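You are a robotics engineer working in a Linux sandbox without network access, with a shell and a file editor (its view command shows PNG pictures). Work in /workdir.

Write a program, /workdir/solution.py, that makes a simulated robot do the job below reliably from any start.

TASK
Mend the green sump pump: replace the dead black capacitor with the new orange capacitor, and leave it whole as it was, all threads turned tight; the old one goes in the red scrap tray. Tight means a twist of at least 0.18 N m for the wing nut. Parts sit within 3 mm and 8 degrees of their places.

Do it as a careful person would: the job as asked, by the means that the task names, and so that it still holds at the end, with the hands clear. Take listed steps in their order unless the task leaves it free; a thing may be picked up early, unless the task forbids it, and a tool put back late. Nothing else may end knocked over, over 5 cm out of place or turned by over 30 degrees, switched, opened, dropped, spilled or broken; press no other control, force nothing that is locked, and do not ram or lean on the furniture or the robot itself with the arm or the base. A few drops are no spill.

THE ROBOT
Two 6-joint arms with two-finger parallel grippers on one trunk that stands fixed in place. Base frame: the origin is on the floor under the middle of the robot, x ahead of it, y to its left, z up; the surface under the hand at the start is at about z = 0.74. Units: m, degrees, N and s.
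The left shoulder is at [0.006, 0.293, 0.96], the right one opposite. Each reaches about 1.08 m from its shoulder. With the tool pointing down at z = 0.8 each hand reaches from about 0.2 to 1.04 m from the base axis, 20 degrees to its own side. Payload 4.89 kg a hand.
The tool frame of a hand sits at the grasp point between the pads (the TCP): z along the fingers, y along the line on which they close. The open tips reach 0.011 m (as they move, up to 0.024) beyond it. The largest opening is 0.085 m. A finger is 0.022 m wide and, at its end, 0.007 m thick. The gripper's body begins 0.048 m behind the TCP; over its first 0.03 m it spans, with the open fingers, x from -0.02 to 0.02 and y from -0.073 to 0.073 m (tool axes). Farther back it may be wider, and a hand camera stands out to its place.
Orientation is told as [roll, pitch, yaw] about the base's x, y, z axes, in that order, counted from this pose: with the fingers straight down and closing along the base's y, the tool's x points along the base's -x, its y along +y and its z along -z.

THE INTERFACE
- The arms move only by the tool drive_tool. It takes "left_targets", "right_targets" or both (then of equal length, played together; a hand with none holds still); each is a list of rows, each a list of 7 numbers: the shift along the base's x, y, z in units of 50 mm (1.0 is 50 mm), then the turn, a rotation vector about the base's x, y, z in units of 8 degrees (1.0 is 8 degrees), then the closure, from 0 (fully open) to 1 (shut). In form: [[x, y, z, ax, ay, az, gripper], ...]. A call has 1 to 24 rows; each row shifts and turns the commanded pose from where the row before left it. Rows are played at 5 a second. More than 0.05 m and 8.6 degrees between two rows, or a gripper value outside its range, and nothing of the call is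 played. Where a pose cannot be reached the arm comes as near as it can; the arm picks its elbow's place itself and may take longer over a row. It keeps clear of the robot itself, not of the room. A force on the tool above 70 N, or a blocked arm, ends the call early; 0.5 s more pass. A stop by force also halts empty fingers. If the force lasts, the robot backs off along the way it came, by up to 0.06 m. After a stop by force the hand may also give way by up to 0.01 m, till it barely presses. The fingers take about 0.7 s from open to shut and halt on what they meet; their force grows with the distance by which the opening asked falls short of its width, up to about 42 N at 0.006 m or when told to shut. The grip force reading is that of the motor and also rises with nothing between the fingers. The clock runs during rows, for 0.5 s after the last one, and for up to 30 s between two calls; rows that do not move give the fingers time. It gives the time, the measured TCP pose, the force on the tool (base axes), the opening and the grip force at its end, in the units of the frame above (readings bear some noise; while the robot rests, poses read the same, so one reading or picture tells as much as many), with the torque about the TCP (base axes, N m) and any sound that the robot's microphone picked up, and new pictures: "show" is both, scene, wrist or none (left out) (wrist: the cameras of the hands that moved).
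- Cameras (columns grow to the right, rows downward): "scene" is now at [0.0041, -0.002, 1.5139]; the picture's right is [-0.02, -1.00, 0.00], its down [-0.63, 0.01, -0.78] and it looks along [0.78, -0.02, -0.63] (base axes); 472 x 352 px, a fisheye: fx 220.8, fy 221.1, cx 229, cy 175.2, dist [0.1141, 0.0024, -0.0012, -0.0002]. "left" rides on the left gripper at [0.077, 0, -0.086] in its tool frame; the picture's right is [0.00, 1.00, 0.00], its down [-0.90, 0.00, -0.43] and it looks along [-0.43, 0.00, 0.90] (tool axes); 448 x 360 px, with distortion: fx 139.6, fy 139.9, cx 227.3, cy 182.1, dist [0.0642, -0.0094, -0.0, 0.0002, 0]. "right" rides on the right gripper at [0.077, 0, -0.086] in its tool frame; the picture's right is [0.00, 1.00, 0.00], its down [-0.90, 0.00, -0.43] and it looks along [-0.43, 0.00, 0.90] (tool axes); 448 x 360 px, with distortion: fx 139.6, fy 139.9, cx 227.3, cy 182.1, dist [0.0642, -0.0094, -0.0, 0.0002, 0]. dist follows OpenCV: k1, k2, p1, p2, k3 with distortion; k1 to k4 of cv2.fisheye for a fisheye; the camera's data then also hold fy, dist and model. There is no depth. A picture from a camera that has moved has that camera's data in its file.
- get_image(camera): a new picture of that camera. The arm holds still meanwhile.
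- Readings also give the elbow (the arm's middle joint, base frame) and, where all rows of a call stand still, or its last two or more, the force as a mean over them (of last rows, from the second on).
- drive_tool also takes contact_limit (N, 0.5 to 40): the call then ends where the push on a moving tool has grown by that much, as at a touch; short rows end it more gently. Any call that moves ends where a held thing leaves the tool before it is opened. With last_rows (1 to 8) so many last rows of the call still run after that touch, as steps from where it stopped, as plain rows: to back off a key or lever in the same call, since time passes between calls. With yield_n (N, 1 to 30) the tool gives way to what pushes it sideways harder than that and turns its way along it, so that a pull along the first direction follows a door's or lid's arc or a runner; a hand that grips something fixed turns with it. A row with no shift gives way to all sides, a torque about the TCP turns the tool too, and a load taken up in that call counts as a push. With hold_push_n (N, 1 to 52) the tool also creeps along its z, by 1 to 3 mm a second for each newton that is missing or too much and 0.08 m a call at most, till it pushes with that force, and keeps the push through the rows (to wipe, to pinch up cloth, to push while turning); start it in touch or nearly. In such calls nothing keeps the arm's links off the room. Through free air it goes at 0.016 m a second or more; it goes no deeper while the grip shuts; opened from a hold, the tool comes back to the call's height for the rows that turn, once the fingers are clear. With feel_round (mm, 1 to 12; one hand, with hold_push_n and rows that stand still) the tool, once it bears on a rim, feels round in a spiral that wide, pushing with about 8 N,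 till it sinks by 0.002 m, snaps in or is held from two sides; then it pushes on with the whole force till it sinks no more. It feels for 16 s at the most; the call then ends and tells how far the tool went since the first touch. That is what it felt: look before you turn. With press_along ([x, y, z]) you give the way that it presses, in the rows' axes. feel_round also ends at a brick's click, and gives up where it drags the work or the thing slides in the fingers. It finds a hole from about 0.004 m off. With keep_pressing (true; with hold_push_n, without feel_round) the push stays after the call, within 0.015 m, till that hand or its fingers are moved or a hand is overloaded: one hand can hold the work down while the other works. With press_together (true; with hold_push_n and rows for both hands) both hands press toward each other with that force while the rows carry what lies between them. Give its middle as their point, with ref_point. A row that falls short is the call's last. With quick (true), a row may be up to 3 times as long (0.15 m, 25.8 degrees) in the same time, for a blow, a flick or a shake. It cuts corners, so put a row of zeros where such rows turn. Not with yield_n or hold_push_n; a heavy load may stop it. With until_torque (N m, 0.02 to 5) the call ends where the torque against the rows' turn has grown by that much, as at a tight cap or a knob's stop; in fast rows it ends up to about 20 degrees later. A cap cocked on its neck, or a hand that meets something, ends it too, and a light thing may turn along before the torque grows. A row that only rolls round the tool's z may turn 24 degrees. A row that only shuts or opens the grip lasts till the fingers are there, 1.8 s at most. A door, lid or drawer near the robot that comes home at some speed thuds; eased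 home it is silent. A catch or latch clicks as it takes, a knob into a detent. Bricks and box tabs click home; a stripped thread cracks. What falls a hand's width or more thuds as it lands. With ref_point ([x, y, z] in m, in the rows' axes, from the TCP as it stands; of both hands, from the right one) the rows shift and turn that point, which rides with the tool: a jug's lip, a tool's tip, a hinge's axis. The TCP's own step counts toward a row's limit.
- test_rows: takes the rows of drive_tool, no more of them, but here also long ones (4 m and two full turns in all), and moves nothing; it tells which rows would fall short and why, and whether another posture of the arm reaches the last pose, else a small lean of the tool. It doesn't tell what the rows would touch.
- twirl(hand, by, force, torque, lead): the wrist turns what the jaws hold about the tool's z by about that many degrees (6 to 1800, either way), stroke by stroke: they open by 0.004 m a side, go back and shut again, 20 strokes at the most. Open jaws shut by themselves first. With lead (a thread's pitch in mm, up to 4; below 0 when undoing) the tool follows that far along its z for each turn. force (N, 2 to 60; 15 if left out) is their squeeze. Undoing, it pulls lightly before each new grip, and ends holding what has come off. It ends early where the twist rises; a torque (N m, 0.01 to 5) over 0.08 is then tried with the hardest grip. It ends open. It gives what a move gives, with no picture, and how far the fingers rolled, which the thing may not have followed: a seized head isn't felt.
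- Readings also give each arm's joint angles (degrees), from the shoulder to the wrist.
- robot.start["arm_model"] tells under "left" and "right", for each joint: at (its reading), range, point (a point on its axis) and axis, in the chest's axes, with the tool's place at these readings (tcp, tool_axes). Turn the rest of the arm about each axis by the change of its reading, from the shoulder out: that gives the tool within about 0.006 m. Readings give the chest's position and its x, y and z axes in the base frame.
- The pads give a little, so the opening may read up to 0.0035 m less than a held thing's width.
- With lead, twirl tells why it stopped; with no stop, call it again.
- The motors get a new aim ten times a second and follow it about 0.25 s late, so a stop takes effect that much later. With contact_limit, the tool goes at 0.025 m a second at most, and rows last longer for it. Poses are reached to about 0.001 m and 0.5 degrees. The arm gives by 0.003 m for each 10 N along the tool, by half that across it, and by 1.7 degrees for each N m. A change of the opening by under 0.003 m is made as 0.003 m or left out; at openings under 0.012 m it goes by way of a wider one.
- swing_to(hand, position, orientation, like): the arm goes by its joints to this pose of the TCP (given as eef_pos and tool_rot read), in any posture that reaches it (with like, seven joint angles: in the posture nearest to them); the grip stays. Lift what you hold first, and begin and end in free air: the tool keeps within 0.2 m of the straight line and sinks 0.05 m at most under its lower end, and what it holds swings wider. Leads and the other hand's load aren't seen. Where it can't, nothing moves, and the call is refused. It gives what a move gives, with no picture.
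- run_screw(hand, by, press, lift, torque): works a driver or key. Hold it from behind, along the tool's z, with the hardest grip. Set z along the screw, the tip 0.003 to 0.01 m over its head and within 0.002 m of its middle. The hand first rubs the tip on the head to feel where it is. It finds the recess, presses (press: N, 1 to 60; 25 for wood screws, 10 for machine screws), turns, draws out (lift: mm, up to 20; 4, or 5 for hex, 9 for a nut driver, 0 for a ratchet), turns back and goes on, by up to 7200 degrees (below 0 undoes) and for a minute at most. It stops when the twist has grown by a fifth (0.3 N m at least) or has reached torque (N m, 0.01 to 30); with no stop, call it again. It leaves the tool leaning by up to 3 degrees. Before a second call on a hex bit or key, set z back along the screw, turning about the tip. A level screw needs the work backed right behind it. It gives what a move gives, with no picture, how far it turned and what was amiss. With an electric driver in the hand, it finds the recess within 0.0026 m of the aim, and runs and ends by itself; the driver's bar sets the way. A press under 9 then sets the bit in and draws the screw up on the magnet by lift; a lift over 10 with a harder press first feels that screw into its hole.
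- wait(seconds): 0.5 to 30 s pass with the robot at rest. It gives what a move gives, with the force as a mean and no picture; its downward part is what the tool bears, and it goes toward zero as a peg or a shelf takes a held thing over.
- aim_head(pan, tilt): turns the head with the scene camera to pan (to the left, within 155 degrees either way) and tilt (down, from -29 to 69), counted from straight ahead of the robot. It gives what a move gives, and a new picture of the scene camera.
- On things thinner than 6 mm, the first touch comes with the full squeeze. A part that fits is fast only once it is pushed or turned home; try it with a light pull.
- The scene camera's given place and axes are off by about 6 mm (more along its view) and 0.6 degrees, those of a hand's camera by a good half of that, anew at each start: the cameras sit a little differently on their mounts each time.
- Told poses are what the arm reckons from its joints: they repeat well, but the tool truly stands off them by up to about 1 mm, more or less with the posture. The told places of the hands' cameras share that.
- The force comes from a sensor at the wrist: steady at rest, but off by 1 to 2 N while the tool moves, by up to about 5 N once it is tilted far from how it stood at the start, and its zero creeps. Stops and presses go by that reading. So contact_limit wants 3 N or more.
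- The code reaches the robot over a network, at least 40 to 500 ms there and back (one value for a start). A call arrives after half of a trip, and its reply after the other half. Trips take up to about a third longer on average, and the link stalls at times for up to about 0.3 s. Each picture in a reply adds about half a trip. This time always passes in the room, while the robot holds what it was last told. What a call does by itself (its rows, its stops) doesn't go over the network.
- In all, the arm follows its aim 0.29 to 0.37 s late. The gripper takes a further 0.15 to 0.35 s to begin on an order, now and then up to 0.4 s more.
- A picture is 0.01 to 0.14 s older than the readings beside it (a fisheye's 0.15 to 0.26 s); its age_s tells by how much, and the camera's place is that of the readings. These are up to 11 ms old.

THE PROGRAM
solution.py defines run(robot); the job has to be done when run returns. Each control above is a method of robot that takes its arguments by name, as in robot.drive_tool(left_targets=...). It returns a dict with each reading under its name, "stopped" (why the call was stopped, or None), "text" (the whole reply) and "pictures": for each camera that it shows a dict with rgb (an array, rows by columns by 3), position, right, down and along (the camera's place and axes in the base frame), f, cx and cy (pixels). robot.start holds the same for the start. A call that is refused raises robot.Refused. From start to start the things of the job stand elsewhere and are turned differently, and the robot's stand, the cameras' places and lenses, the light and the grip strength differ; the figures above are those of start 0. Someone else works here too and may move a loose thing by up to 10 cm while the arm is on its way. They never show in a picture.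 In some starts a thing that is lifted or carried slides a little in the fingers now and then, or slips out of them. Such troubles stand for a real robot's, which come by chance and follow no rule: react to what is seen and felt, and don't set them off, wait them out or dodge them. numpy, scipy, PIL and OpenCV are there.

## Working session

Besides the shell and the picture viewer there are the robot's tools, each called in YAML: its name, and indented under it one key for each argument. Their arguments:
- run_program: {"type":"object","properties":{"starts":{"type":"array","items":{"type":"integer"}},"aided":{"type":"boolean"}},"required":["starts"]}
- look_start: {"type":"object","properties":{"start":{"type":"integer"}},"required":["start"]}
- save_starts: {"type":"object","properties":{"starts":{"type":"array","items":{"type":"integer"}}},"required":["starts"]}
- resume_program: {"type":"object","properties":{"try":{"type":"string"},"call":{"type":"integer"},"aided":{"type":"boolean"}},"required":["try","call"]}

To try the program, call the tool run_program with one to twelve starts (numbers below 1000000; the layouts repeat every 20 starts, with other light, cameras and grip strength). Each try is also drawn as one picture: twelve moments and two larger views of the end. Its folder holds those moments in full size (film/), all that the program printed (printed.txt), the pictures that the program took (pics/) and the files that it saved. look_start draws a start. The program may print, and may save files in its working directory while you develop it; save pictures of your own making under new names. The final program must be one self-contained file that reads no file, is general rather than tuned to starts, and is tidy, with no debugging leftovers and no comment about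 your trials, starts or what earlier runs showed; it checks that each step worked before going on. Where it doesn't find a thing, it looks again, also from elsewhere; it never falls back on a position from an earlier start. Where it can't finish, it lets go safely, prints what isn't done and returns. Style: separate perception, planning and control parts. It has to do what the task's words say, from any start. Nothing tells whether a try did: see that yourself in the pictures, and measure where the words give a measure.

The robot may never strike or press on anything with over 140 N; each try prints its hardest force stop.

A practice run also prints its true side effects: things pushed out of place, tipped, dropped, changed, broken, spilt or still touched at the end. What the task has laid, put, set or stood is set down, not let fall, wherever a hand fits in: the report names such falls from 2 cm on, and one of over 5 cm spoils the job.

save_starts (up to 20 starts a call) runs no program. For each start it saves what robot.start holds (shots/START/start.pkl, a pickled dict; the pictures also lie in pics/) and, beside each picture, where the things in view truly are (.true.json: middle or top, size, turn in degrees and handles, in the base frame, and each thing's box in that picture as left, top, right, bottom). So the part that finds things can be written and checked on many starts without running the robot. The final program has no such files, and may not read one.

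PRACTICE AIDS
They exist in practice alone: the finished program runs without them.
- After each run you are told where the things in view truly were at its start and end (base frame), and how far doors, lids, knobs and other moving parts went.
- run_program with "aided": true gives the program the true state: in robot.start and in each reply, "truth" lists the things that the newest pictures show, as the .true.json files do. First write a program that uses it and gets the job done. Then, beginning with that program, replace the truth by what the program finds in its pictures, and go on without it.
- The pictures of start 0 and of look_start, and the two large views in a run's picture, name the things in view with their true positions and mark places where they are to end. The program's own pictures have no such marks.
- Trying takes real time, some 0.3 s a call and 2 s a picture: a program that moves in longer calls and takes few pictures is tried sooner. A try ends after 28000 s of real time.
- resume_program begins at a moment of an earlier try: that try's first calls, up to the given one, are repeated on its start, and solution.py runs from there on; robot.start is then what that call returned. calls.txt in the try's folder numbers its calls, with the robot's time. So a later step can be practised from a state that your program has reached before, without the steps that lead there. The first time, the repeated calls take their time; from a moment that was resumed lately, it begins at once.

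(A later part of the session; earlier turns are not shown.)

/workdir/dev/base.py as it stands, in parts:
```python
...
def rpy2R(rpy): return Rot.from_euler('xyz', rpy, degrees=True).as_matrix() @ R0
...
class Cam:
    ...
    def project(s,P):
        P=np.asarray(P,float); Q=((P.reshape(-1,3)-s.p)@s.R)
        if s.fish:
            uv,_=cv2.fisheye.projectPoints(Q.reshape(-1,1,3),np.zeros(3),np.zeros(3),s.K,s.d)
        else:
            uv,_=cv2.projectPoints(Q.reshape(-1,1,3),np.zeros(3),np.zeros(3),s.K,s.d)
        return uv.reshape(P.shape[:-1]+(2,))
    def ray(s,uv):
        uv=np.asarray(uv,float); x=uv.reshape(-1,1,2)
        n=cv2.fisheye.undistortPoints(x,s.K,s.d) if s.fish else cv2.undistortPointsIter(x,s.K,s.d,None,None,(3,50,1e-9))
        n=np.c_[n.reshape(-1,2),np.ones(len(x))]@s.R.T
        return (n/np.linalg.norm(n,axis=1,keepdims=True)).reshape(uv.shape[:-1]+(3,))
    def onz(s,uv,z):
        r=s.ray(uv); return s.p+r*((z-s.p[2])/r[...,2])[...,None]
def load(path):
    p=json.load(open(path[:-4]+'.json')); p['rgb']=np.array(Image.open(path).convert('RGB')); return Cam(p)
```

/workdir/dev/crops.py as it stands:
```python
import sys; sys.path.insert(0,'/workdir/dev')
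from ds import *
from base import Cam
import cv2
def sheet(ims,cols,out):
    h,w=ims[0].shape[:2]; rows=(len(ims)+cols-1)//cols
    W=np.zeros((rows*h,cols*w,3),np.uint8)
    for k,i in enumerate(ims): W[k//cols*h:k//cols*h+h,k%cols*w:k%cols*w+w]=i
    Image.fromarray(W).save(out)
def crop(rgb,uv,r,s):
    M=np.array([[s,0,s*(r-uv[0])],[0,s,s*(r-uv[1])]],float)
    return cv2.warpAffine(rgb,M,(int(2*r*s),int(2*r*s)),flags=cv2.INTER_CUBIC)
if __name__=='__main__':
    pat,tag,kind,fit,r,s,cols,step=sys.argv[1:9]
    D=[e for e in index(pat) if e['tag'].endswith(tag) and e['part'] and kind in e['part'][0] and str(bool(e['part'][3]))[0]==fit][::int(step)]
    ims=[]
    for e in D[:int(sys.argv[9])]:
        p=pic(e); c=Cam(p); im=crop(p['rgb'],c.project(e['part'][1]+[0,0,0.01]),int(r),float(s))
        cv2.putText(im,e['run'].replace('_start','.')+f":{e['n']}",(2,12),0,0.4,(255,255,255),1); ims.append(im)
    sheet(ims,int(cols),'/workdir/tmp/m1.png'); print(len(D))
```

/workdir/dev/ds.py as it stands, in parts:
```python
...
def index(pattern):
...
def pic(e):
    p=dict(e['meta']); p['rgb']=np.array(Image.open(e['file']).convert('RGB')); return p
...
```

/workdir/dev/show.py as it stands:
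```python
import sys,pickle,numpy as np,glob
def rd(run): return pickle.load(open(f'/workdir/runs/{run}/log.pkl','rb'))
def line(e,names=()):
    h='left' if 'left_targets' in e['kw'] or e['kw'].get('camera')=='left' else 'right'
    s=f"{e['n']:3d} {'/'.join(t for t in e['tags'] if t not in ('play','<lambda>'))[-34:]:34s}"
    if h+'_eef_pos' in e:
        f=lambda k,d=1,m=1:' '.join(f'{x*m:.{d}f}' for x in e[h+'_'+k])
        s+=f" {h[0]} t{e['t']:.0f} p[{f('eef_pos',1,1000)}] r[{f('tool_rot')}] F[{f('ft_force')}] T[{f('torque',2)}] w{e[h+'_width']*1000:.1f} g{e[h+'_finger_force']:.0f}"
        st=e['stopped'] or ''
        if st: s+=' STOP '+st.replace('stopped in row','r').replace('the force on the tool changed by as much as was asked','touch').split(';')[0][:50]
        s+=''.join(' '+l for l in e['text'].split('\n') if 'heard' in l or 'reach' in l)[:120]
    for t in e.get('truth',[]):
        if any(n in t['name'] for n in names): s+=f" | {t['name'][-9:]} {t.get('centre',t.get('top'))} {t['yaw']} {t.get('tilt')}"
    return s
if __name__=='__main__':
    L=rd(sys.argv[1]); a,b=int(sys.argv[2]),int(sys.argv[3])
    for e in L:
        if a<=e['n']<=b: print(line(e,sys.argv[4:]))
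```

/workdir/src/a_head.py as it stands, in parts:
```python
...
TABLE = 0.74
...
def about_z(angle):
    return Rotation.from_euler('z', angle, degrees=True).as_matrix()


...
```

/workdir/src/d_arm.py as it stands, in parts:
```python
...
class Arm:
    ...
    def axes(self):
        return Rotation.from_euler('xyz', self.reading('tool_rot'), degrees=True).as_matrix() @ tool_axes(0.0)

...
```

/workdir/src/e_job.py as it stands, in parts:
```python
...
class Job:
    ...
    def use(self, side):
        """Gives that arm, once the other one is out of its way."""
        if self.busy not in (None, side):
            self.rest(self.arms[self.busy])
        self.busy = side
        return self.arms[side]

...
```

run_program:
  starts: [20,21,22,23,24,25,27,28,29,30,31,33]
  aided: true

```text
start 20: the program ran to its end; ended at 1007 s after 389 calls; force stops 0; side effects: none; picture: runs/021_start20/film.png
truly, at the start (base frame, m): new orange capacitor middle [0.747, -0.329, 0.767], turned -178.0 degrees; sump pump cover middle [0.857, -0.13, 0.918], turned -90.0 degrees; wing nut middle [0.913, -0.13, 0.93], turned -90.0 degrees; wing nut middle [0.811, -0.071, 0.93], turned -90.0 degrees; wing nut middle [0.811, -0.189, 0.93], turned -90.0 degrees; red scrap tray top [0.743, 0.103, 0.744], turned -55.0 degrees
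truly, at the end (base frame, m): sump pump cover middle [0.857, -0.13, 0.918], turned -90.0 degrees; wing nut middle [0.811, -0.071, 0.93], turned 15.0 degrees; dead black capacitor middle [0.744, 0.103, 0.771], turned -90.0 degrees; red scrap tray top [0.743, 0.103, 0.744], turned -55.0 degrees
The pump is mended.
calls 389 t 1006.9 cpu 1.8

start 21: the program ran to its end; ended at 984 s after 401 calls; force stops 0; side effects: none; picture: runs/021_start21/film.png
truly, at the start (base frame, m): new orange capacitor middle [0.725, -0.151, 0.767], turned 35.0 degrees; sump pump cover middle [0.807, 0.02, 0.918], turned -90.0 degrees; wing nut middle [0.863, 0.02, 0.93], turned -90.0 degrees; wing nut middle [0.761, 0.079, 0.93], turned -90.0 degrees; wing nut middle [0.761, -0.039, 0.93], turned -90.0 degrees; red scrap tray top [0.796, 0.273, 0.744], turned -68.0 degrees
truly, at the end (base frame, m): sump pump cover middle [0.807, 0.02, 0.918], turned -90.0 degrees; dead black capacitor middle [0.796, 0.273, 0.771], turned -90.0 degrees; red scrap tray top [0.796, 0.273, 0.744], turned -68.0 degrees
The pump is mended.
calls 401 t 983.8 cpu 1.8

start 22: the program ran to its end; ended at 1083 s after 423 calls; force stops 0; side effects: none; picture: runs/021_start22/film.png
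truly, at the start (base frame, m): new orange capacitor middle [0.813, 0.031, 0.767], turned 0.0 degrees; sump pump cover middle [0.707, 0.02, 0.918], turned -90.0 degrees; wing nut middle [0.763, 0.02, 0.93], turned -90.0 degrees; wing nut middle [0.661, 0.079, 0.93], turned -90.0 degrees; wing nut middle [0.661, -0.039, 0.93], turned -90.0 degrees; red scrap tray top [0.638, 0.235, 0.744], turned -75.0 degrees
truly, at the end (base frame, m): sump pump cover middle [0.707, 0.019, 0.918], turned -90.0 degrees; wing nut middle [0.763, 0.02, 0.93], turned 38.0 degrees; wing nut middle [0.661, 0.079, 0.93], turned 9.0 degrees; dead black capacitor middle [0.638, 0.235, 0.771], turned -90.0 degrees; red scrap tray top [0.638, 0.235, 0.744], turned -75.0 degrees
   not found new capacitor [0.695 0.02  0.74 ] []
   in hand wing nut [-1.   0.9 -1. ] 8
the wing nut slid in the fingers; trying again 948.6
The pump is mended.
calls 423 t 1082.6 cpu 1.9

start 23: the program ran to its end; ended at 994 s after 386 calls; force stops 0; side effects: none; picture: runs/021_start23/film.png
truly, at the start (base frame, m): new orange capacitor middle [0.782, 0.01, 0.767], turned 137.0 degrees; sump pump cover middle [0.657, -0.08, 0.918], turned -90.0 degrees; wing nut middle [0.611, -0.021, 0.93], turned -90.0 degrees; wing nut middle [0.611, -0.139, 0.93], turned -90.0 degrees; red scrap tray top [0.513, 0.118, 0.744], turned -59.0 degrees; red scrap tray middle [0.513, 0.118, 0.755], turned -59.0 degrees; green sump pump middle [0.653, -0.092, 0.836], turned -90.0 degrees
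truly, at the end (base frame, m): sump pump cover middle [0.657, -0.079, 0.918], turned -90.0 degrees; wing nut middle [0.713, -0.08, 0.93], turned -95.0 degrees; wing nut middle [0.611, -0.021, 0.93], turned 19.0 degrees; wing nut middle [0.611, -0.139, 0.93], turned -92.0 degrees; dead black capacitor middle [0.512, 0.118, 0.771], turned -90.0 degrees; red scrap tray top [0.513, 0.118, 0.744], turned -59.0 degrees
The pump is mended.
calls 386 t 993.5 cpu 1.7

start 24: the program ran to its end; ended at 913 s after 376 calls; force stops 0; side effects: none; picture: runs/021_start24/film.png
truly, at the start (base frame, m): new orange capacitor middle [0.647, -0.112, 0.767], turned -179.0 degrees; sump pump cover middle [0.757, -0.03, 0.918], turned -90.0 degrees; wing nut middle [0.813, -0.03, 0.93], turned -90.0 degrees; wing nut middle [0.711, 0.029, 0.93], turned -90.0 degrees; wing nut middle [0.711, -0.089, 0.93], turned -90.0 degrees; red scrap tray top [0.664, 0.167, 0.744], turned -106.0 degrees
truly, at the end (base frame, m): sump pump cover middle [0.756, -0.029, 0.918], turned -90.0 degrees; wing nut middle [0.711, 0.029, 0.93], turned 16.0 degrees; dead black capacitor middle [0.664, 0.167, 0.771], turned -90.0 degrees; red scrap tray top [0.664, 0.167, 0.744], turned -106.0 degrees
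The pump is mended.
calls 376 t 912.8 cpu 1.7

start 25: the program ran to its end; ended at 1145 s after 443 calls; force stops 0; side effects: none; picture: runs/021_start25/film.png
truly, at the start (base frame, m): new orange capacitor middle [0.728, -0.149, 0.767], turned 16.0 degrees; sump pump cover middle [0.607, 0.02, 0.918], turned -90.0 degrees; wing nut middle [0.663, 0.02, 0.93], turned -90.0 degrees; wing nut middle [0.561, 0.079, 0.93], turned -90.0 degrees; wing nut middle [0.561, -0.039, 0.93], turned -90.0 degrees; red scrap tray top [0.689, 0.204, 0.744], turned -125.0 degrees; casing tube middle [0.605, 0.43, 0.809], turned -90.0 degrees; red scrap tray middle [0.689, 0.204, 0.755], turned -125.0 degrees; outlet head middle [0.695, 0.49, 0.761], turned -90.0 degrees
truly, at the end (base frame, m): sump pump cover middle [0.607, 0.02, 0.918], turned -90.0 degrees; wing nut middle [0.561, 0.079, 0.93], turned 8.0 degrees; wing nut middle [0.561, -0.039, 0.93], turned -46.0 degrees; dead black capacitor middle [0.689, 0.204, 0.771], turned -90.0 degrees; red scrap tray top [0.689, 0.204, 0.744], turned -125.0 degrees
the cushion cap did not go in; trying again 649.2
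The pump is mended.
calls 443 t 1145.1 cpu 2.1

start 27: the program ran to its end; ended at 1080 s after 434 calls; force stops 0; side effects: none; picture: runs/021_start27/film.png
truly, at the start (base frame, m): new orange capacitor middle [0.884, -0.227, 0.767], turned 110.0 degrees; sump pump cover middle [0.807, -0.08, 0.918], turned -90.0 degrees; wing nut middle [0.863, -0.08, 0.93], turned -90.0 degrees; wing nut middle [0.761, -0.021, 0.93], turned -90.0 degrees; red scrap tray top [0.752, 0.126, 0.744], turned -125.0 degrees
truly, at the end (base frame, m): sump pump cover middle [0.807, -0.08, 0.918], turned -90.0 degrees; wing nut middle [0.863, -0.08, 0.93], turned -100.0 degrees; wing nut middle [0.761, -0.021, 0.93], turned 21.0 degrees; dead black capacitor middle [0.752, 0.126, 0.771], turned -90.0 degrees; red scrap tray top [0.752, 0.126, 0.744], turned -125.0 degrees
the new capacitor did not go in; trying again 568.7
The pump is mended.
calls 434 t 1079.8 cpu 2.0

start 28: the program ran to its end; ended at 1125 s after 460 calls; force stops 0; side effects: none; picture: runs/021_start28/film.png
truly, at the start (base frame, m): new orange capacitor middle [0.618, -0.145, 0.767], turned 6.0 degrees; sump pump cover middle [0.757, -0.03, 0.918], turned -90.0 degrees; wing nut middle [0.813, -0.03, 0.93], turned -90.0 degrees; wing nut middle [0.711, 0.029, 0.93], turned -90.0 degrees; wing nut middle [0.711, -0.089, 0.93], turned -90.0 degrees; red scrap tray top [0.627, 0.201, 0.744], turned -95.0 degrees; casing tube middle [0.755, 0.38, 0.809], turned -90.0 degrees; red scrap tray middle [0.627, 0.201, 0.755], turned -95.0 degrees
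truly, at the end (base frame, m): sump pump cover middle [0.757, -0.03, 0.918], turned -90.0 degrees; wing nut middle [0.711, 0.029, 0.93], turned 22.0 degrees; dead black capacitor middle [0.627, 0.201, 0.771], turned -90.0 degrees; red scrap tray top [0.627, 0.201, 0.744], turned -95.0 degrees
the cover did not go in; trying again 726.7
   in hand cover [ 0.6 -0.6 -2.7] 0
the cover slid in the fingers; trying again 760.3
The pump is mended.
calls 460 t 1124.7 cpu 2.1

start 29: the program ran to its end; ended at 990 s after 394 calls; force stops 0; side effects: none; picture: runs/021_start29/film.png
truly, at the start (base frame, m): new orange capacitor middle [0.595, -0.087, 0.767], turned 150.0 degrees; sump pump cover middle [0.757, 0.02, 0.918], turned -90.0 degrees; wing nut middle [0.711, 0.079, 0.93], turned -90.0 degrees; wing nut middle [0.711, -0.039, 0.93], turned -90.0 degrees; red scrap tray top [0.808, 0.201, 0.744], turned -85.0 degrees
truly, at the end (base frame, m): sump pump cover middle [0.757, 0.02, 0.918], turned -90.0 degrees; wing nut middle [0.813, 0.02, 0.93], turned 39.0 degrees; wing nut middle [0.711, 0.079, 0.93], turned 24.0 degrees; dead black capacitor middle [0.808, 0.201, 0.771], turned -90.0 degrees; red scrap tray top [0.808, 0.201, 0.744], turned -85.0 degrees
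The pump is mended.
calls 394 t 990.2 cpu 1.8

start 30: the program ran to its end; ended at 934 s after 372 calls; force stops 0; side effects: none; picture: runs/021_start30/film.png
truly, at the start (base frame, m): new orange capacitor middle [0.832, -0.022, 0.767], turned 156.0 degrees; sump pump cover middle [0.657, -0.03, 0.918], turned -90.0 degrees; wing nut middle [0.713, -0.03, 0.93], turned -90.0 degrees; wing nut middle [0.611, 0.029, 0.93], turned -90.0 degrees; wing nut middle [0.611, -0.089, 0.93], turned -90.0 degrees; red scrap tray top [0.686, 0.174, 0.744], turned -66.0 degrees; casing tube middle [0.655, 0.38, 0.809], turned -90.0 degrees; green sump pump middle [0.653, -0.042, 0.836], turned -90.0 degrees; red scrap tray middle [0.686, 0.174, 0.755], turned -66.0 degrees
truly, at the end (base frame, m): sump pump cover middle [0.656, -0.031, 0.918], turned -90.0 degrees; wing nut middle [0.713, -0.03, 0.93], turned -96.0 degrees; wing nut middle [0.611, 0.029, 0.93], turned 23.0 degrees; wing nut middle [0.611, -0.089, 0.93], turned -86.0 degrees; dead black capacitor middle [0.687, 0.174, 0.771], turned -90.0 degrees; red scrap tray top [0.686, 0.174, 0.744], turned -66.0 degrees
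The pump is mended.
calls 372 t 934.1 cpu 1.7

start 31: the program ran to its end; ended at 956 s after 380 calls; force stops 0; side effects: none; picture: runs/021_start31/film.png
truly, at the start (base frame, m): new orange capacitor middle [0.739, -0.133, 0.767], turned -141.0 degrees; sump pump cover middle [0.657, 0.02, 0.918], turned -90.0 degrees; wing nut middle [0.713, 0.02, 0.93], turned -90.0 degrees; wing nut middle [0.611, 0.079, 0.93], turned -90.0 degrees; wing nut middle [0.611, -0.039, 0.93], turned -90.0 degrees; red scrap tray top [0.733, 0.256, 0.744], turned -119.0 degrees; green sump pump middle [0.654, 0.008, 0.836], turned -90.0 degrees; casing tube middle [0.655, 0.43, 0.809], turned -90.0 degrees
truly, at the end (base frame, m): sump pump cover middle [0.657, 0.019, 0.918], turned -90.0 degrees; wing nut middle [0.611, 0.079, 0.93], turned 6.0 degrees; wing nut middle [0.611, -0.039, 0.93], turned -96.0 degrees; dead black capacitor middle [0.733, 0.256, 0.771], turned -90.0 degrees; red scrap tray top [0.733, 0.256, 0.744], turned -119.0 degrees
The pump is mended.
calls 380 t 956.0 cpu 1.8

start 33: the program ran to its end; ended at 993 s after 384 calls; force stops 0; side effects: none; picture: runs/021_start33/film.png
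truly, at the start (base frame, m): new orange capacitor middle [0.828, -0.053, 0.767], turned 32.0 degrees; sump pump cover middle [0.707, -0.13, 0.918], turned -90.0 degrees; wing nut middle [0.763, -0.13, 0.93], turned -90.0 degrees; wing nut middle [0.661, -0.071, 0.93], turned -90.0 degrees; wing nut middle [0.661, -0.189, 0.93], turned -90.0 degrees; red scrap tray top [0.593, 0.101, 0.744], turned -110.0 degrees
truly, at the end (base frame, m): sump pump cover middle [0.706, -0.13, 0.918], turned -90.0 degrees; wing nut middle [0.661, -0.071, 0.93], turned 11.0 degrees; dead black capacitor middle [0.593, 0.101, 0.771], turned -90.0 degrees; red scrap tray top [0.593, 0.101, 0.744], turned -110.0 degrees
The pump is mended.
calls 384 t 993.1 cpu 1.8
```

```bash
cd /workdir && cat > dev/slides.py <<'E'
import sys,glob,os,pickle,numpy as np
sys.path.insert(0,'/workdir/dev')
from base import rpy2R
NAMES = {'wing nut':'wing nut','cover':'cover','clamp bar':'bar','cushion cap':'cushion','dead capacitor':'black','new capacitor':'orange'}
for d in sorted(glob.glob('/workdir/runs/'+sys.argv[1])):
    L=pickle.load(open(d+'/log.pkl','rb')); ref=None; prev=None
    for e in L:
        if 'load' not in e: ref=None; continue
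        h='left' if 'left_targets' in e['kw'] else 'right' if 'right_targets' in e['kw'] else None
        if not h: continue
        p=np.array(e[h+'_eef_pos']); R=rpy2R(e[h+'_tool_rot'])
        c=[t for t in e.get('truth',[]) if NAMES[e['load'][0]] in t['name'] and 'centre' in t]
        if not c: continue
        t=min(c,key=lambda t:np.linalg.norm(np.array(t['centre'])-p)); o=R.T@(np.array(t['centre'])-p)*1000
        if ref is None: ref=(o,t['tilt']); continue
        if np.abs(o-ref[0]).max()>1.9 or abs(t['tilt']-ref[1])>4:
            print(os.path.basename(d),e['n'],f"t{e['t']:.0f}",'/'.join(x for x in e['tags'] if x not in('play','<lambda>','persist')),e['load'][0],np.round(o-ref[0],1),'tilt',ref[1],t['tilt'],'w',e[h+'_width'],'g',e[h+'_finger_force'],'z',round(p[2],3),(e['stopped'] or '')[-30:]); ref=(o,t['tilt'])
E
python3 dev/slides.py '0[12][0189]*' | cut -c1-190
```

```text
Traceback (most recent call last):
  File "/workdir/dev/slides.py", line 6, in <module>
    L=pickle.load(open(d+'/log.pkl','rb')); ref=None; prev=None
                  ~~~~^^^^^^^^^^^^^^^^^^^
FileNotFoundError: [Errno 2] No such file or directory: '/workdir/runs/010_start5/log.pkl'
```

```bash
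cd /workdir && (python3 dev/slides.py '01[89]*'; python3 dev/slides.py '02*') | cut -c1-190
```

```text
018_start0 81 t228 remove/set_down/carry/travel wing nut [ 29.9  35.2 220.7] tilt 0 98 w 0.0 g 30.4 z 0.982 d pose is now the measured one
018_start5 178 t483 remove/park/set_down/carry/travel cushion cap [-0.3 -6.7 31.6] tilt 1 0 w 0.0281 g 0.0 z 0.794 d pose is now the measured one
021_start22 375 t949 refit/carry/travel wing nut [ 0.1  1.  -1.4] tilt 0 8 w 0.0312 g 29.2 z 0.97 
021_start25 247 t618 refit/feel_in/lower cushion cap [ 0.9 -0.2 -1.2] tilt 0 5 w 0.034 g 5.4 z 0.932 , as far along as the tool got
021_start25 257 t639 refit/feel_in/lower cushion cap [-0.   0.2 -1.9] tilt 5 3 w 0.034 g 5.1 z 0.93 , as far along as the tool got
021_start27 194 t489 refit/feel_in/lower new capacitor [-0.1 -0.1  2.4] tilt 0 0 w 0.0293 g 40.0 z 0.909 , as far along as the tool got
021_start27 274 t655 refit/feel_in/lower cushion cap [-0.2 -0.4 -0.8] tilt 0 5 w 0.0372 g 14.3 z 0.932 , as far along as the tool got
021_start28 144 t367 remove/park/set_down/carry/travel clamp bar [0.4 0.1 4.9] tilt 0 0 w 0.014 g 37.6 z 0.796 
021_start28 255 t569 refit/feel_in/lower cover [-0.5 -0.7  6.5] tilt 0 0 w 0.0115 g 38.3 z 0.963 
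021_start28 314 t760 refit/carry/travel cover [0.  0.3 2.2] tilt 0 0 w 0.0115 g 37.9 z 1.029 
021_start29 222 t546 refit/feel_in/lower cushion cap [-0.5  0.6 -1.1] tilt 0 5 w 0.0338 g 5.2 z 0.931 , as far along as the tool got
```

```bash
cd /workdir && python3 dev/show.py 021_start25 245 250 cushion | cut -c1-230; python3 dev/show.py 021_start22 369 377 nut | cut -c1-330;  python3 - <<'E'
import sys; sys.path.insert(0,'dev')
from crops import *
D=index('021*')
ims=[]
def add(tag,kind,fit,r,n,step=1,z=0.005,load=False):
    S=[e for e in D if e['tag'].endswith(tag) and e['part'] and kind in e['part'][0] and bool(e['part'][3])==fit and bool(e['load'])==load][::step][:n]
    for e in S:
        p=pic(e); c=Cam(p); im=crop(p['rgb'],c.project(e['part'][1]+[0,0,z]),r,110/r)
        cv2.putText(im,e['run'].replace('_start','.')+f":{e['n']}",(2,12),0,0.4,(255,255,255),1); ims.append(im)
    print(kind,len(S))
add('measure','cover',False,75,24,1,0.05)
add('measure','new',False,36,8,3,0.03)
sheet(ims,8,'tmp/m1.png')
E
```

```text
245 persist/refit/feel_in/lower        l t614 p[596.3 19.2 932.1] r[-0.2 0.0 -89.7] F[0.3 -0.2 0.0] T[0.04 0.04 0.01] w34.0 g6 STOP r 9 (left hand): touch | shion cap [0.596, 0.02, 0.916] -92.0 3
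246 persist/refit/feel_in              l t616 p[596.1 19.2 937.9] r[-0.2 0.0 -89.7] F[0.2 -0.3 0.5] T[0.06 0.01 -0.02] w34.0 g6 | shion cap [0.596, 0.02, 0.922] -92.0 3
247 persist/refit/feel_in/lower        l t618 p[597.2 20.2 932.4] r[-0.2 0.0 -89.7] F[0.1 0.1 0.6] T[0.00 0.00 0.00] w34.0 g5 STOP r 9 (left hand): touch | shion cap [0.597, 0.021, 0.916] -93.0 5
248 persist/refit/feel_in              l t619 p[596.9 20.4 937.8] r[-0.2 0.0 -89.7] F[-0.1 -0.5 0.1] T[0.08 -0.02 -0.01] w34.0 g6 | shion cap [0.597, 0.021, 0.922] -93.0 5
249 persist/refit/feel_in/lower        l t622 p[596.2 21.2 931.0] r[-0.2 0.0 -89.7] F[0.0 -0.3 1.3] T[0.05 0.04 0.00] w34.0 g5 STOP r 11 (left hand): touch | shion cap [0.596, 0.022, 0.915] -93.0 7
250 persist/refit/feel_in              l t624 p[596.1 21.1 937.5] r[-0.2 0.0 -89.7] F[0.9 0.0 0.1] T[0.02 0.13 -0.02] w34.0 g5 | shion cap [0.596, 0.022, 0.922] -93.0 7
369 persist/refit/take/measure/look    | wing nut [0.763, 0.02, 0.93] 38.0 0 | wing nut [0.661, 0.079, 0.93] 9.0 0 | wing nut [0.495, -0.03, 0.75] -49.0 0
370 persist/refit/take/grip            l t935 p[495.6 -29.9 804.3] r[0.0 -0.1 41.2] F[-0.3 -0.1 -0.3] T[0.04 -0.02 -0.01] w48.4 g0 | wing nut [0.763, 0.02, 0.93] 38.0 0 | wing nut [0.661, 0.079, 0.93] 9.0 0 | wing nut [0.495, -0.03, 0.75] -49.0 0
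371 persist/refit/take/grip/lower      l t938 p[495.3 -29.7 765.9] r[0.0 -0.1 41.2] F[0.3 -0.3 -0.4] T[0.07 0.07 0.00] w48.4 g0 | wing nut [0.763, 0.02, 0.93] 38.0 0 | wing nut [0.661, 0.079, 0.93] 9.0 0 | wing nut [0.495, -0.03, 0.75] -49.0 0
372 persist/refit/take/grip            l t940 p[495.3 -29.7 766.1] r[0.0 -0.1 41.2] F[0.1 -0.2 -0.7] T[0.06 0.04 0.00] w31.6 g29 | wing nut [0.763, 0.02, 0.93] 38.0 0 | wing nut [0.661, 0.079, 0.93] 9.0 0 | wing nut [0.495, -0.03, 0.75] -49.0 0
373 persist/refit/take/grip/look       | wing nut [0.763, 0.02, 0.93] 38.0 0 | wing nut [0.661, 0.079, 0.93] 9.0 0 | wing nut [0.495, -0.03, 0.75] -49.0 0
374 persist/refit/take/lift            l t943 p[495.5 -29.9 795.5] r[0.0 -0.1 41.2] F[0.5 0.0 -1.1] T[0.03 0.08 -0.01] w31.6 g29 | wing nut [0.763, 0.02, 0.93] 38.0 0 | wing nut [0.661, 0.079, 0.93] 9.0 0 | wing nut [0.495, -0.03, 0.779] -49.0 0
375 persist/refit/carry/travel         l t949 p[661.2 -38.6 970.1] r[-0.2 -0.2 40.7] F[0.1 -0.4 -0.5] T[0.09 0.03 -0.01] w31.2 g29 | wing nut [0.763, 0.02, 0.93] 38.0 0 | wing nut [0.661, 0.079, 0.93] 9.0 0 | wing nut [0.66, -0.038, 0.955] -49.0 8
376 persist/refit/look                 | wing nut [0.763, 0.02, 0.93] 38.0 0 | wing nut [0.661, 0.079, 0.93] 9.0 0 | wing nut [0.66, -0.038, 0.955] -49.0 8
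377 persist/recover                    l t950 p[661.3 -38.5 990.8] r[-0.2 -0.2 40.7] F[-0.3 0.0 -1.5] T[0.02 -0.02 -0.02] w31.2 g29 | wing nut [0.763, 0.02, 0.93] 38.0 0 | wing nut [0.661, 0.079, 0.93] 9.0 0 | wing nut [0.661, -0.038, 0.975] -49.0 8
cover 24
new 8Traceback (most recent call last):
  File "<stdin>", line 13, in <module>
  File "/workdir/dev/crops.py", line 8, in sheet
    for k,i in enumerate(ims): W[k//cols*h:k//cols*h+h,k%cols*w:k%cols*w+w]=i
                               ~^^^^^^^^^^^^^^^^^^^^^^^^^^^^^^^^^^^^^^^^^^^
ValueError: could not broadcast input array from shape (220,220,3) into shape (219,219,3)
```

View /workdir/tmp/m1.png

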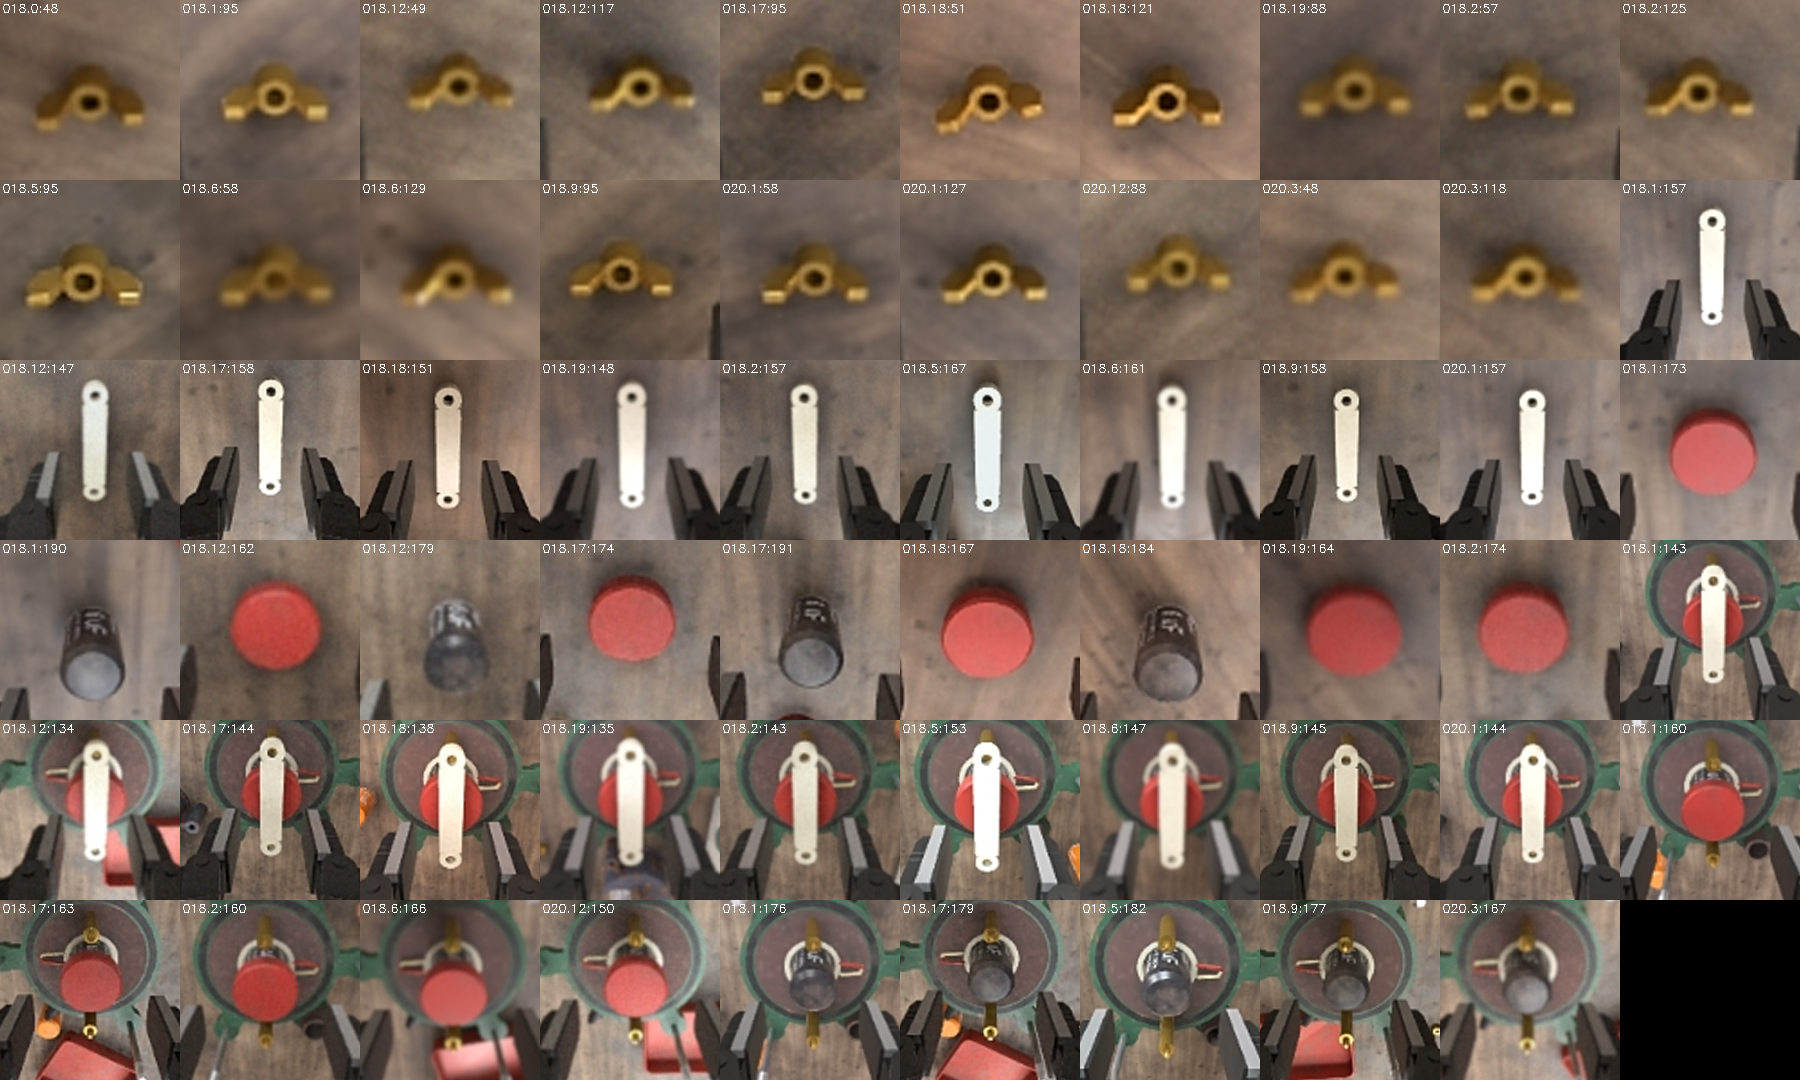

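```bash
cd /workdir && sed -i 's/(int(2\*r\*s),int(2\*r\*s))/(round(2*r*s),round(2*r*s))/' dev/crops.py && python3 - <<'E'
import sys; sys.path.insert(0,'dev')
from crops import *
D=index('021*')
ims=[]
def add(tag,kind,fit,r,n,step=1,z=0.005,load=False):
    S=[e for e in D if e['tag'].endswith(tag) and e['part'] and kind in e['part'][0] and bool(e['part'][3])==fit and bool(e['load'])==load][::step][:n]
    for e in S:
        p=pic(e); c=Cam(p); im=crop(p['rgb'],c.project(e['part'][1]+[0,0,z]),r,110/r)
        cv2.putText(im,e['run'].replace('_start','.')+f":{e['n']}",(2,12),0,0.4,(255,255,255),1); ims.append(im)
    print(kind,len(S))
add('measure','cover',False,75,24,1,0.05)
add('measure','new',False,36,8,3,0.03)
sheet(ims,8,'tmp/m1.png')
E
```

```text
cover 24
new 8
```

View /workdir/tmp/m1.png

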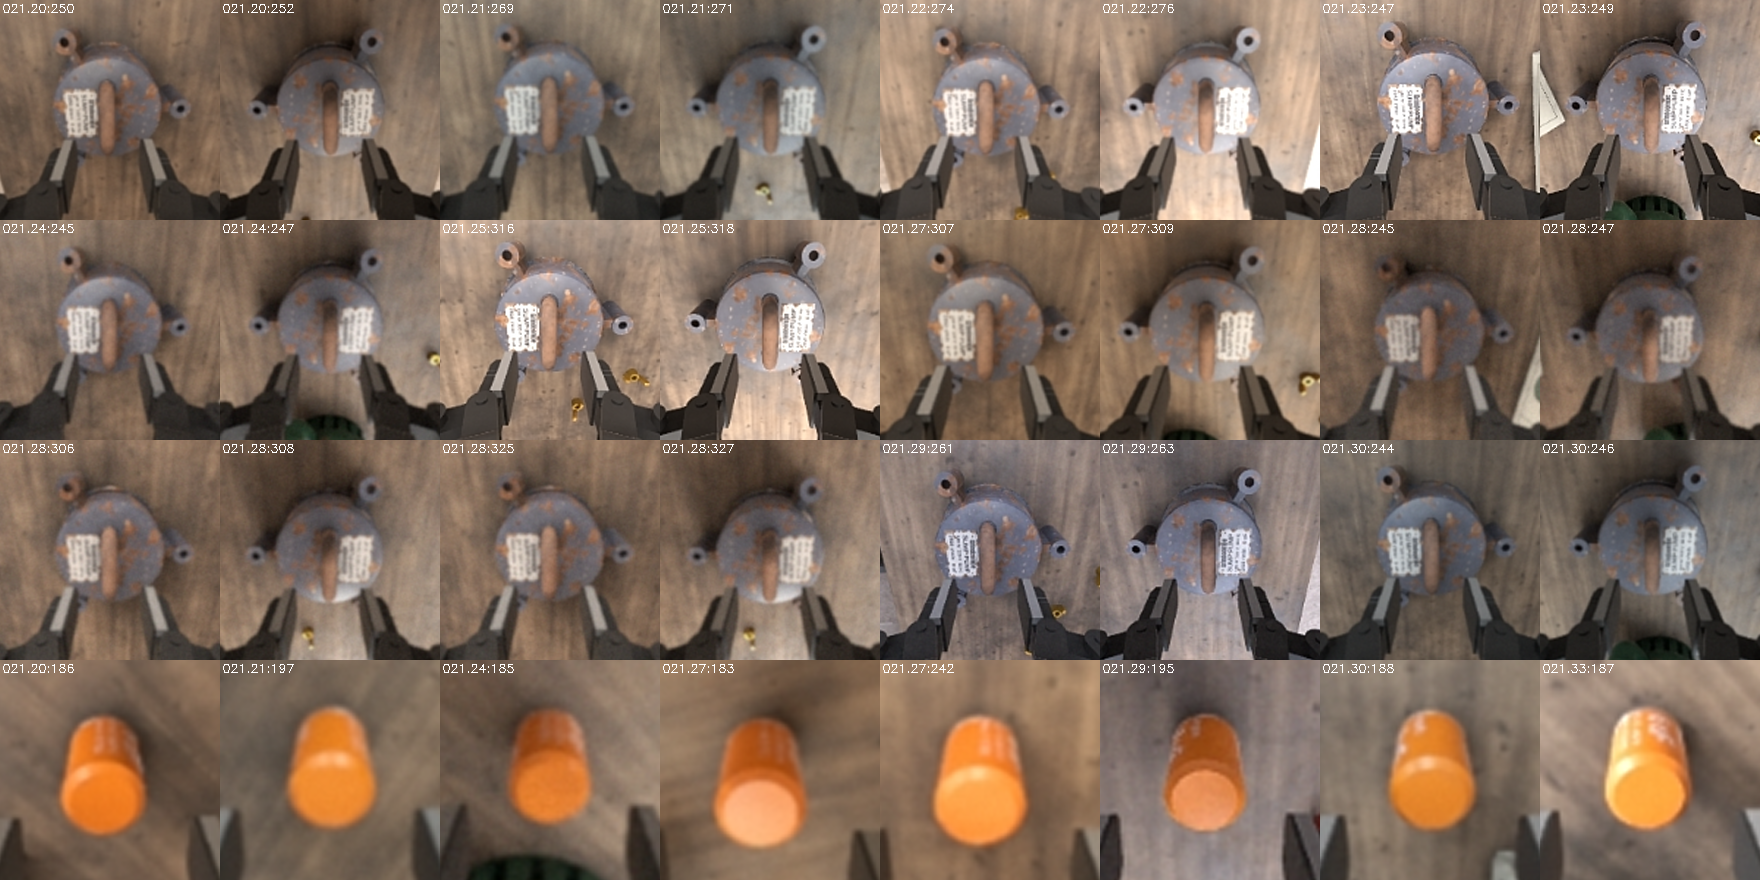

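```bash
cd /workdir && python3 - <<'E'
import sys; sys.path.insert(0,'dev')
from crops import *
import matplotlib; matplotlib.use('Agg'); import matplotlib.pyplot as plt
E
python3 - <<'E'
import sys; sys.path.insert(0,'/workdir/dev')
from crops import *
D=index('02*')+index('018*')
from collections import defaultdict
W=defaultdict(list)
g=np.stack(np.meshgrid(np.arange(0.35,1.0,0.01),np.arange(-0.4,0.4,0.01),[0.74]),-1).reshape(-1,3)
for e in D[::3]:
    p=pic(e); c=Cam(p); rgb=p['rgb'].astype(float)
    vv,uu=np.mgrid[4:rgb.shape[0]:8,4:rgb.shape[1]:8]
    uv=np.stack([uu,vv],-1).reshape(-1,2); r=c.ray(uv); P=c.onz(uv,0.74)
    ok=(r[:,2]<0)&(P[:,0]>0.35)&(P[:,0]<1.0)&(np.abs(P[:,1])<0.4)
    px=rgb[uv[ok,1],uv[ok,0]]; px=px[px.sum(1)>170]
    l=np.log(px+8); f=np.median(np.c_[l[:,0]-l[:,1],l[:,1]-l[:,2],l.mean(1)],0)
    W[e['run'],e['cam']].append(f)
for k,v in W.items():
    v=np.array(v); print(k,len(v),np.round(np.median(v,0),2),np.round(v.min(0)-np.median(v,0),2),np.round(v.max(0)-np.median(v,0),2))
E
```

```text
('020_start1', 'scene') 1 [0.2  0.12 4.6 ] [0. 0. 0.] [0. 0. 0.]
('020_start1', 'left') 26 [0.12 0.09 4.95] [-0.01 -0.02 -0.15] [0.01 0.01 0.12]
('020_start12', 'right') 25 [0.12 0.12 4.92] [-0.01 -0.02 -0.11] [0.01 0.01 0.11]
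('020_start3', 'scene') 1 [0.15 0.14 4.58] [0. 0. 0.] [0. 0. 0.]
('020_start3', 'right') 25 [0.15 0.13 4.98] [-0.04 -0.04 -0.29] [0.01 0.01 0.05]
('021_start20', 'right') 26 [0.18 0.18 4.8 ] [-0.03 -0.03 -0.12] [0.01 0.01 0.2 ]
('021_start21', 'left') 26 [0.11 0.13 4.9 ] [-0.01 -0.02 -0.11] [0.02 0.03 0.08]
('021_start22', 'scene') 1 [0.11 0.13 4.68] [0. 0. 0.] [0. 0. 0.]
('021_start22', 'left') 27 [0.16 0.15 5.03] [-0.01 -0.02 -0.1 ] [0.01 0.01 0.09]
('021_start23', 'scene') 1 [0.19 0.14 4.53] [0. 0. 0.] [0. 0. 0.]
('021_start23', 'right') 25 [0.14 0.12 5.04] [-0.05 -0.04 -0.15] [0.02 0.02 0.11]
('021_start24', 'right') 25 [0.16 0.14 4.8 ] [-0.01 -0.01 -0.2 ] [0.01 0.01 0.12]
('021_start24', 'left') 1 [0.15 0.14 4.83] [0. 0. 0.] [0. 0. 0.]
('021_start25', 'left') 28 [0.16 0.15 4.98] [-0.02 -0.02 -0.2 ] [0.01 0.02 0.08]
('021_start27', 'scene') 1 [0.16 0.18 4.77] [0. 0. 0.] [0. 0. 0.]
('021_start27', 'right') 27 [0.18 0.19 4.95] [-0.01 -0.01 -0.23] [0.02 0.02 0.18]
('021_start28', 'scene') 1 [0.19 0.17 4.39] [0. 0. 0.] [0. 0. 0.]
('021_start28', 'right') 29 [0.18 0.16 4.77] [-0.02 -0.02 -0.09] [0.01 0.01 0.11]
('021_start29', 'scene') 1 [0.15 0.11 4.6 ] [0. 0. 0.] [0. 0. 0.]
('021_start29', 'left') 26 [0.11 0.04 4.89] [-0.01 -0.02 -0.1 ] [0.01 0.02 0.09]
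('021_start30', 'right') 26 [0.09 0.09 4.75] [-0.01 -0.01 -0.12] [0.02 0.02 0.12]
('021_start31', 'left') 26 [0.27 0.21 4.54] [-0.01 -0.02 -0.12] [0.01 0.01 0.08]
('021_start33', 'scene') 1 [0.15 0.13 4.46] [0. 0. 0.] [0. 0. 0.]
('021_start33', 'right') 25 [0.12 0.1  4.94] [-0.06 -0.05 -0.12] [0.01 0.01 0.13]
('018_start0', 'scene') 1 [0.17 0.16 4.61] [0. 0. 0.] [0. 0. 0.]
('018_start0', 'right') 5 [0.14 0.11 4.91] [-0.01 -0.01 -0.1 ] [0.01 0.   0.04]
('018_start1', 'left') 14 [0.12 0.09 4.96] [-0.01 -0.01 -0.15] [0.02 0.02 0.06]
('018_start12', 'right') 13 [0.12 0.12 4.91] [-0.02 -0.02 -0.1 ] [0.   0.01 0.1 ]
('018_start17', 'scene') 1 [0.14 0.12 4.61] [0. 0. 0.] [0. 0. 0.]
('018_start17', 'left') 13 [0.13 0.12 4.92] [-0.   -0.01 -0.11] [0.01 0.01 0.07]
('018_start18', 'scene') 1 [0.14 0.13 4.61] [0. 0. 0.] [0. 0. 0.]
('018_start18', 'right') 13 [0.19 0.14 4.94] [-0.02 -0.02 -0.18] [0.02 0.02 0.13]
('018_start19', 'right') 12 [0.15 0.1  4.83] [-0.07 -0.05 -0.35] [0.02 0.02 0.12]
('018_start2', 'left') 14 [0.14 0.12 4.8 ] [-0.01 -0.01 -0.17] [0.01 0.01 0.12]
('018_start5', 'left') 14 [0.12 0.12 4.83] [-0.01 -0.02 -0.13] [0.01 0.02 0.11]
('018_start6', 'left') 14 [0.17 0.14 4.68] [-0.01 -0.01 -0.11] [0.   0.01 0.08]
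('018_start9', 'left') 14 [0.15 0.15 4.75] [-0.01 -0.01 -0.1 ] [0.01 0.01 0.07]Traceback (most recent call last):
  File "<stdin>", line 3, in <module>
ModuleNotFoundError: No module named 'matplotlib'
```

```bash
cd /workdir && cat > dev/p0.py <<'E'
exec(open('/workdir/src/a_head.py').read())
def ramp(value, low, high):
    return np.clip((value - low) / (high - low), 0.0, 1.0)

class View:
    def __init__(self, picture, shift=0.0):
        self.origin = np.asarray(picture['position'], float) + shift
        self.axes = np.array([picture['right'], picture['down'], picture['along']], float).T
        self.focal = np.array([picture['f'], picture.get('fy', picture['f'])], float)
        self.middle = np.array([picture['cx'], picture['cy']], float)
        k = np.append(picture.get('dist', []), np.zeros(5))
        if picture.get('model') == 'fisheye':
            self.angles = slope = np.linspace(0.0, 1.5, 400)
            terms = k[:4]
        else:
            self.angles = np.linspace(0.0, 1.15, 400)
            slope, terms = np.tan(self.angles), k[[0, 1, 4]]
        self.radii = np.maximum.accumulate(slope * np.polyval([*terms[::-1], 1.0], slope ** 2))
        logs = np.log(np.asarray(picture['rgb'], np.float32) + 8)
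        self.size = np.array(logs.shape[1::-1])
        tones = np.dstack([logs[..., 0] - logs[..., 1], logs[..., 1] - logs[..., 2], logs.mean(axis=2)])
        self.tones = tones - self._wood(tones)

    def _wood(self, tones):
        pixels = np.mgrid[4:self.size[0]:8, 4:self.size[1]:8].reshape(2, -1).T
        x, y, _ = self.on_plane(pixels, TABLE).T
        samples = tones[pixels[:, 1], pixels[:, 0]]
        lit = samples[:, 2] > np.percentile(samples[:, 2], 75) - 0.8
        on_table = lit & (np.abs(x - 0.68) < 0.33) & (np.abs(y) < 0.45)
        return np.median(samples[on_table if on_table.sum() > 40 else lit], axis=0)

    def project(self, points):
        local = (points - self.origin) @ self.axes
        aside = np.maximum(np.hypot(local[..., 0], local[..., 1]), 1e-9)
        radius = np.interp(np.arctan2(aside, local[..., 2]), self.angles, self.radii)
        return self.middle + self.focal * local[..., :2] * (radius / aside)[..., None]

    def rays(self, pixels):
        offset = (pixels - self.middle) / self.focal
        radius = np.maximum(np.linalg.norm(offset, axis=-1, keepdims=True), 1e-9)
        angle = np.interp(radius, self.radii, self.angles)
        return np.concatenate([offset / radius * np.sin(angle), np.cos(angle)], axis=-1) @ self.axes.T

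    def on_plane(self, pixels, z):
        rays = self.rays(pixels)
        return self.origin + rays * (z - self.origin[2]) / np.minimum(rays[..., 2:], -1e-3)
E
cat > dev/t1.py <<'E'
import sys; sys.path.insert(0,'/workdir/dev')
from crops import *
from p0 import *
# rectified cover top in the cover's frame, 0.25 mm/px
D=[e for e in index('021*') if e['tag'].endswith('measure') and e['part'] and e['part'][0]=='cover']
ims=[]
for z in (0.057,0.048):
  for fit in (False,True):
    acc=[]
    for e in D:
        if bool(e['part'][3])!=fit or e['run']!='021_start25': continue
        p=pic(e); v=View(p); t=[t for t in e['truth'] if 'cover' in t['name']][0]
        c=np.array([*t['handles'][0][:2],t['foot_top_z'][0]])
        g=np.stack(np.meshgrid(np.arange(-220,220)*0.0004,-np.arange(-220,220)*0.0004,[z]),-1)[:,:,0]
        uv=v.project(c+g@about_z(t['yaw']+180).T).astype(np.float32)
        im=cv2.remap(p['rgb'],uv[...,0],uv[...,1],cv2.INTER_CUBIC)
        cv2.circle(im,(220,220),int(0.047/0.0004),(0,255,0),1); cv2.drawMarker(im,(220,220),(0,255,0))
        for a in (-90,30,150): cv2.drawMarker(im,(int(220+170*np.cos(np.radians(a))),int(220-170*np.sin(np.radians(a)))),(0,255,0),0,8)
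        ims.append(im)
sheet(ims,4,'/workdir/tmp/m1.png')
E
python3 dev/t1.py
```

```text
(no output)
```

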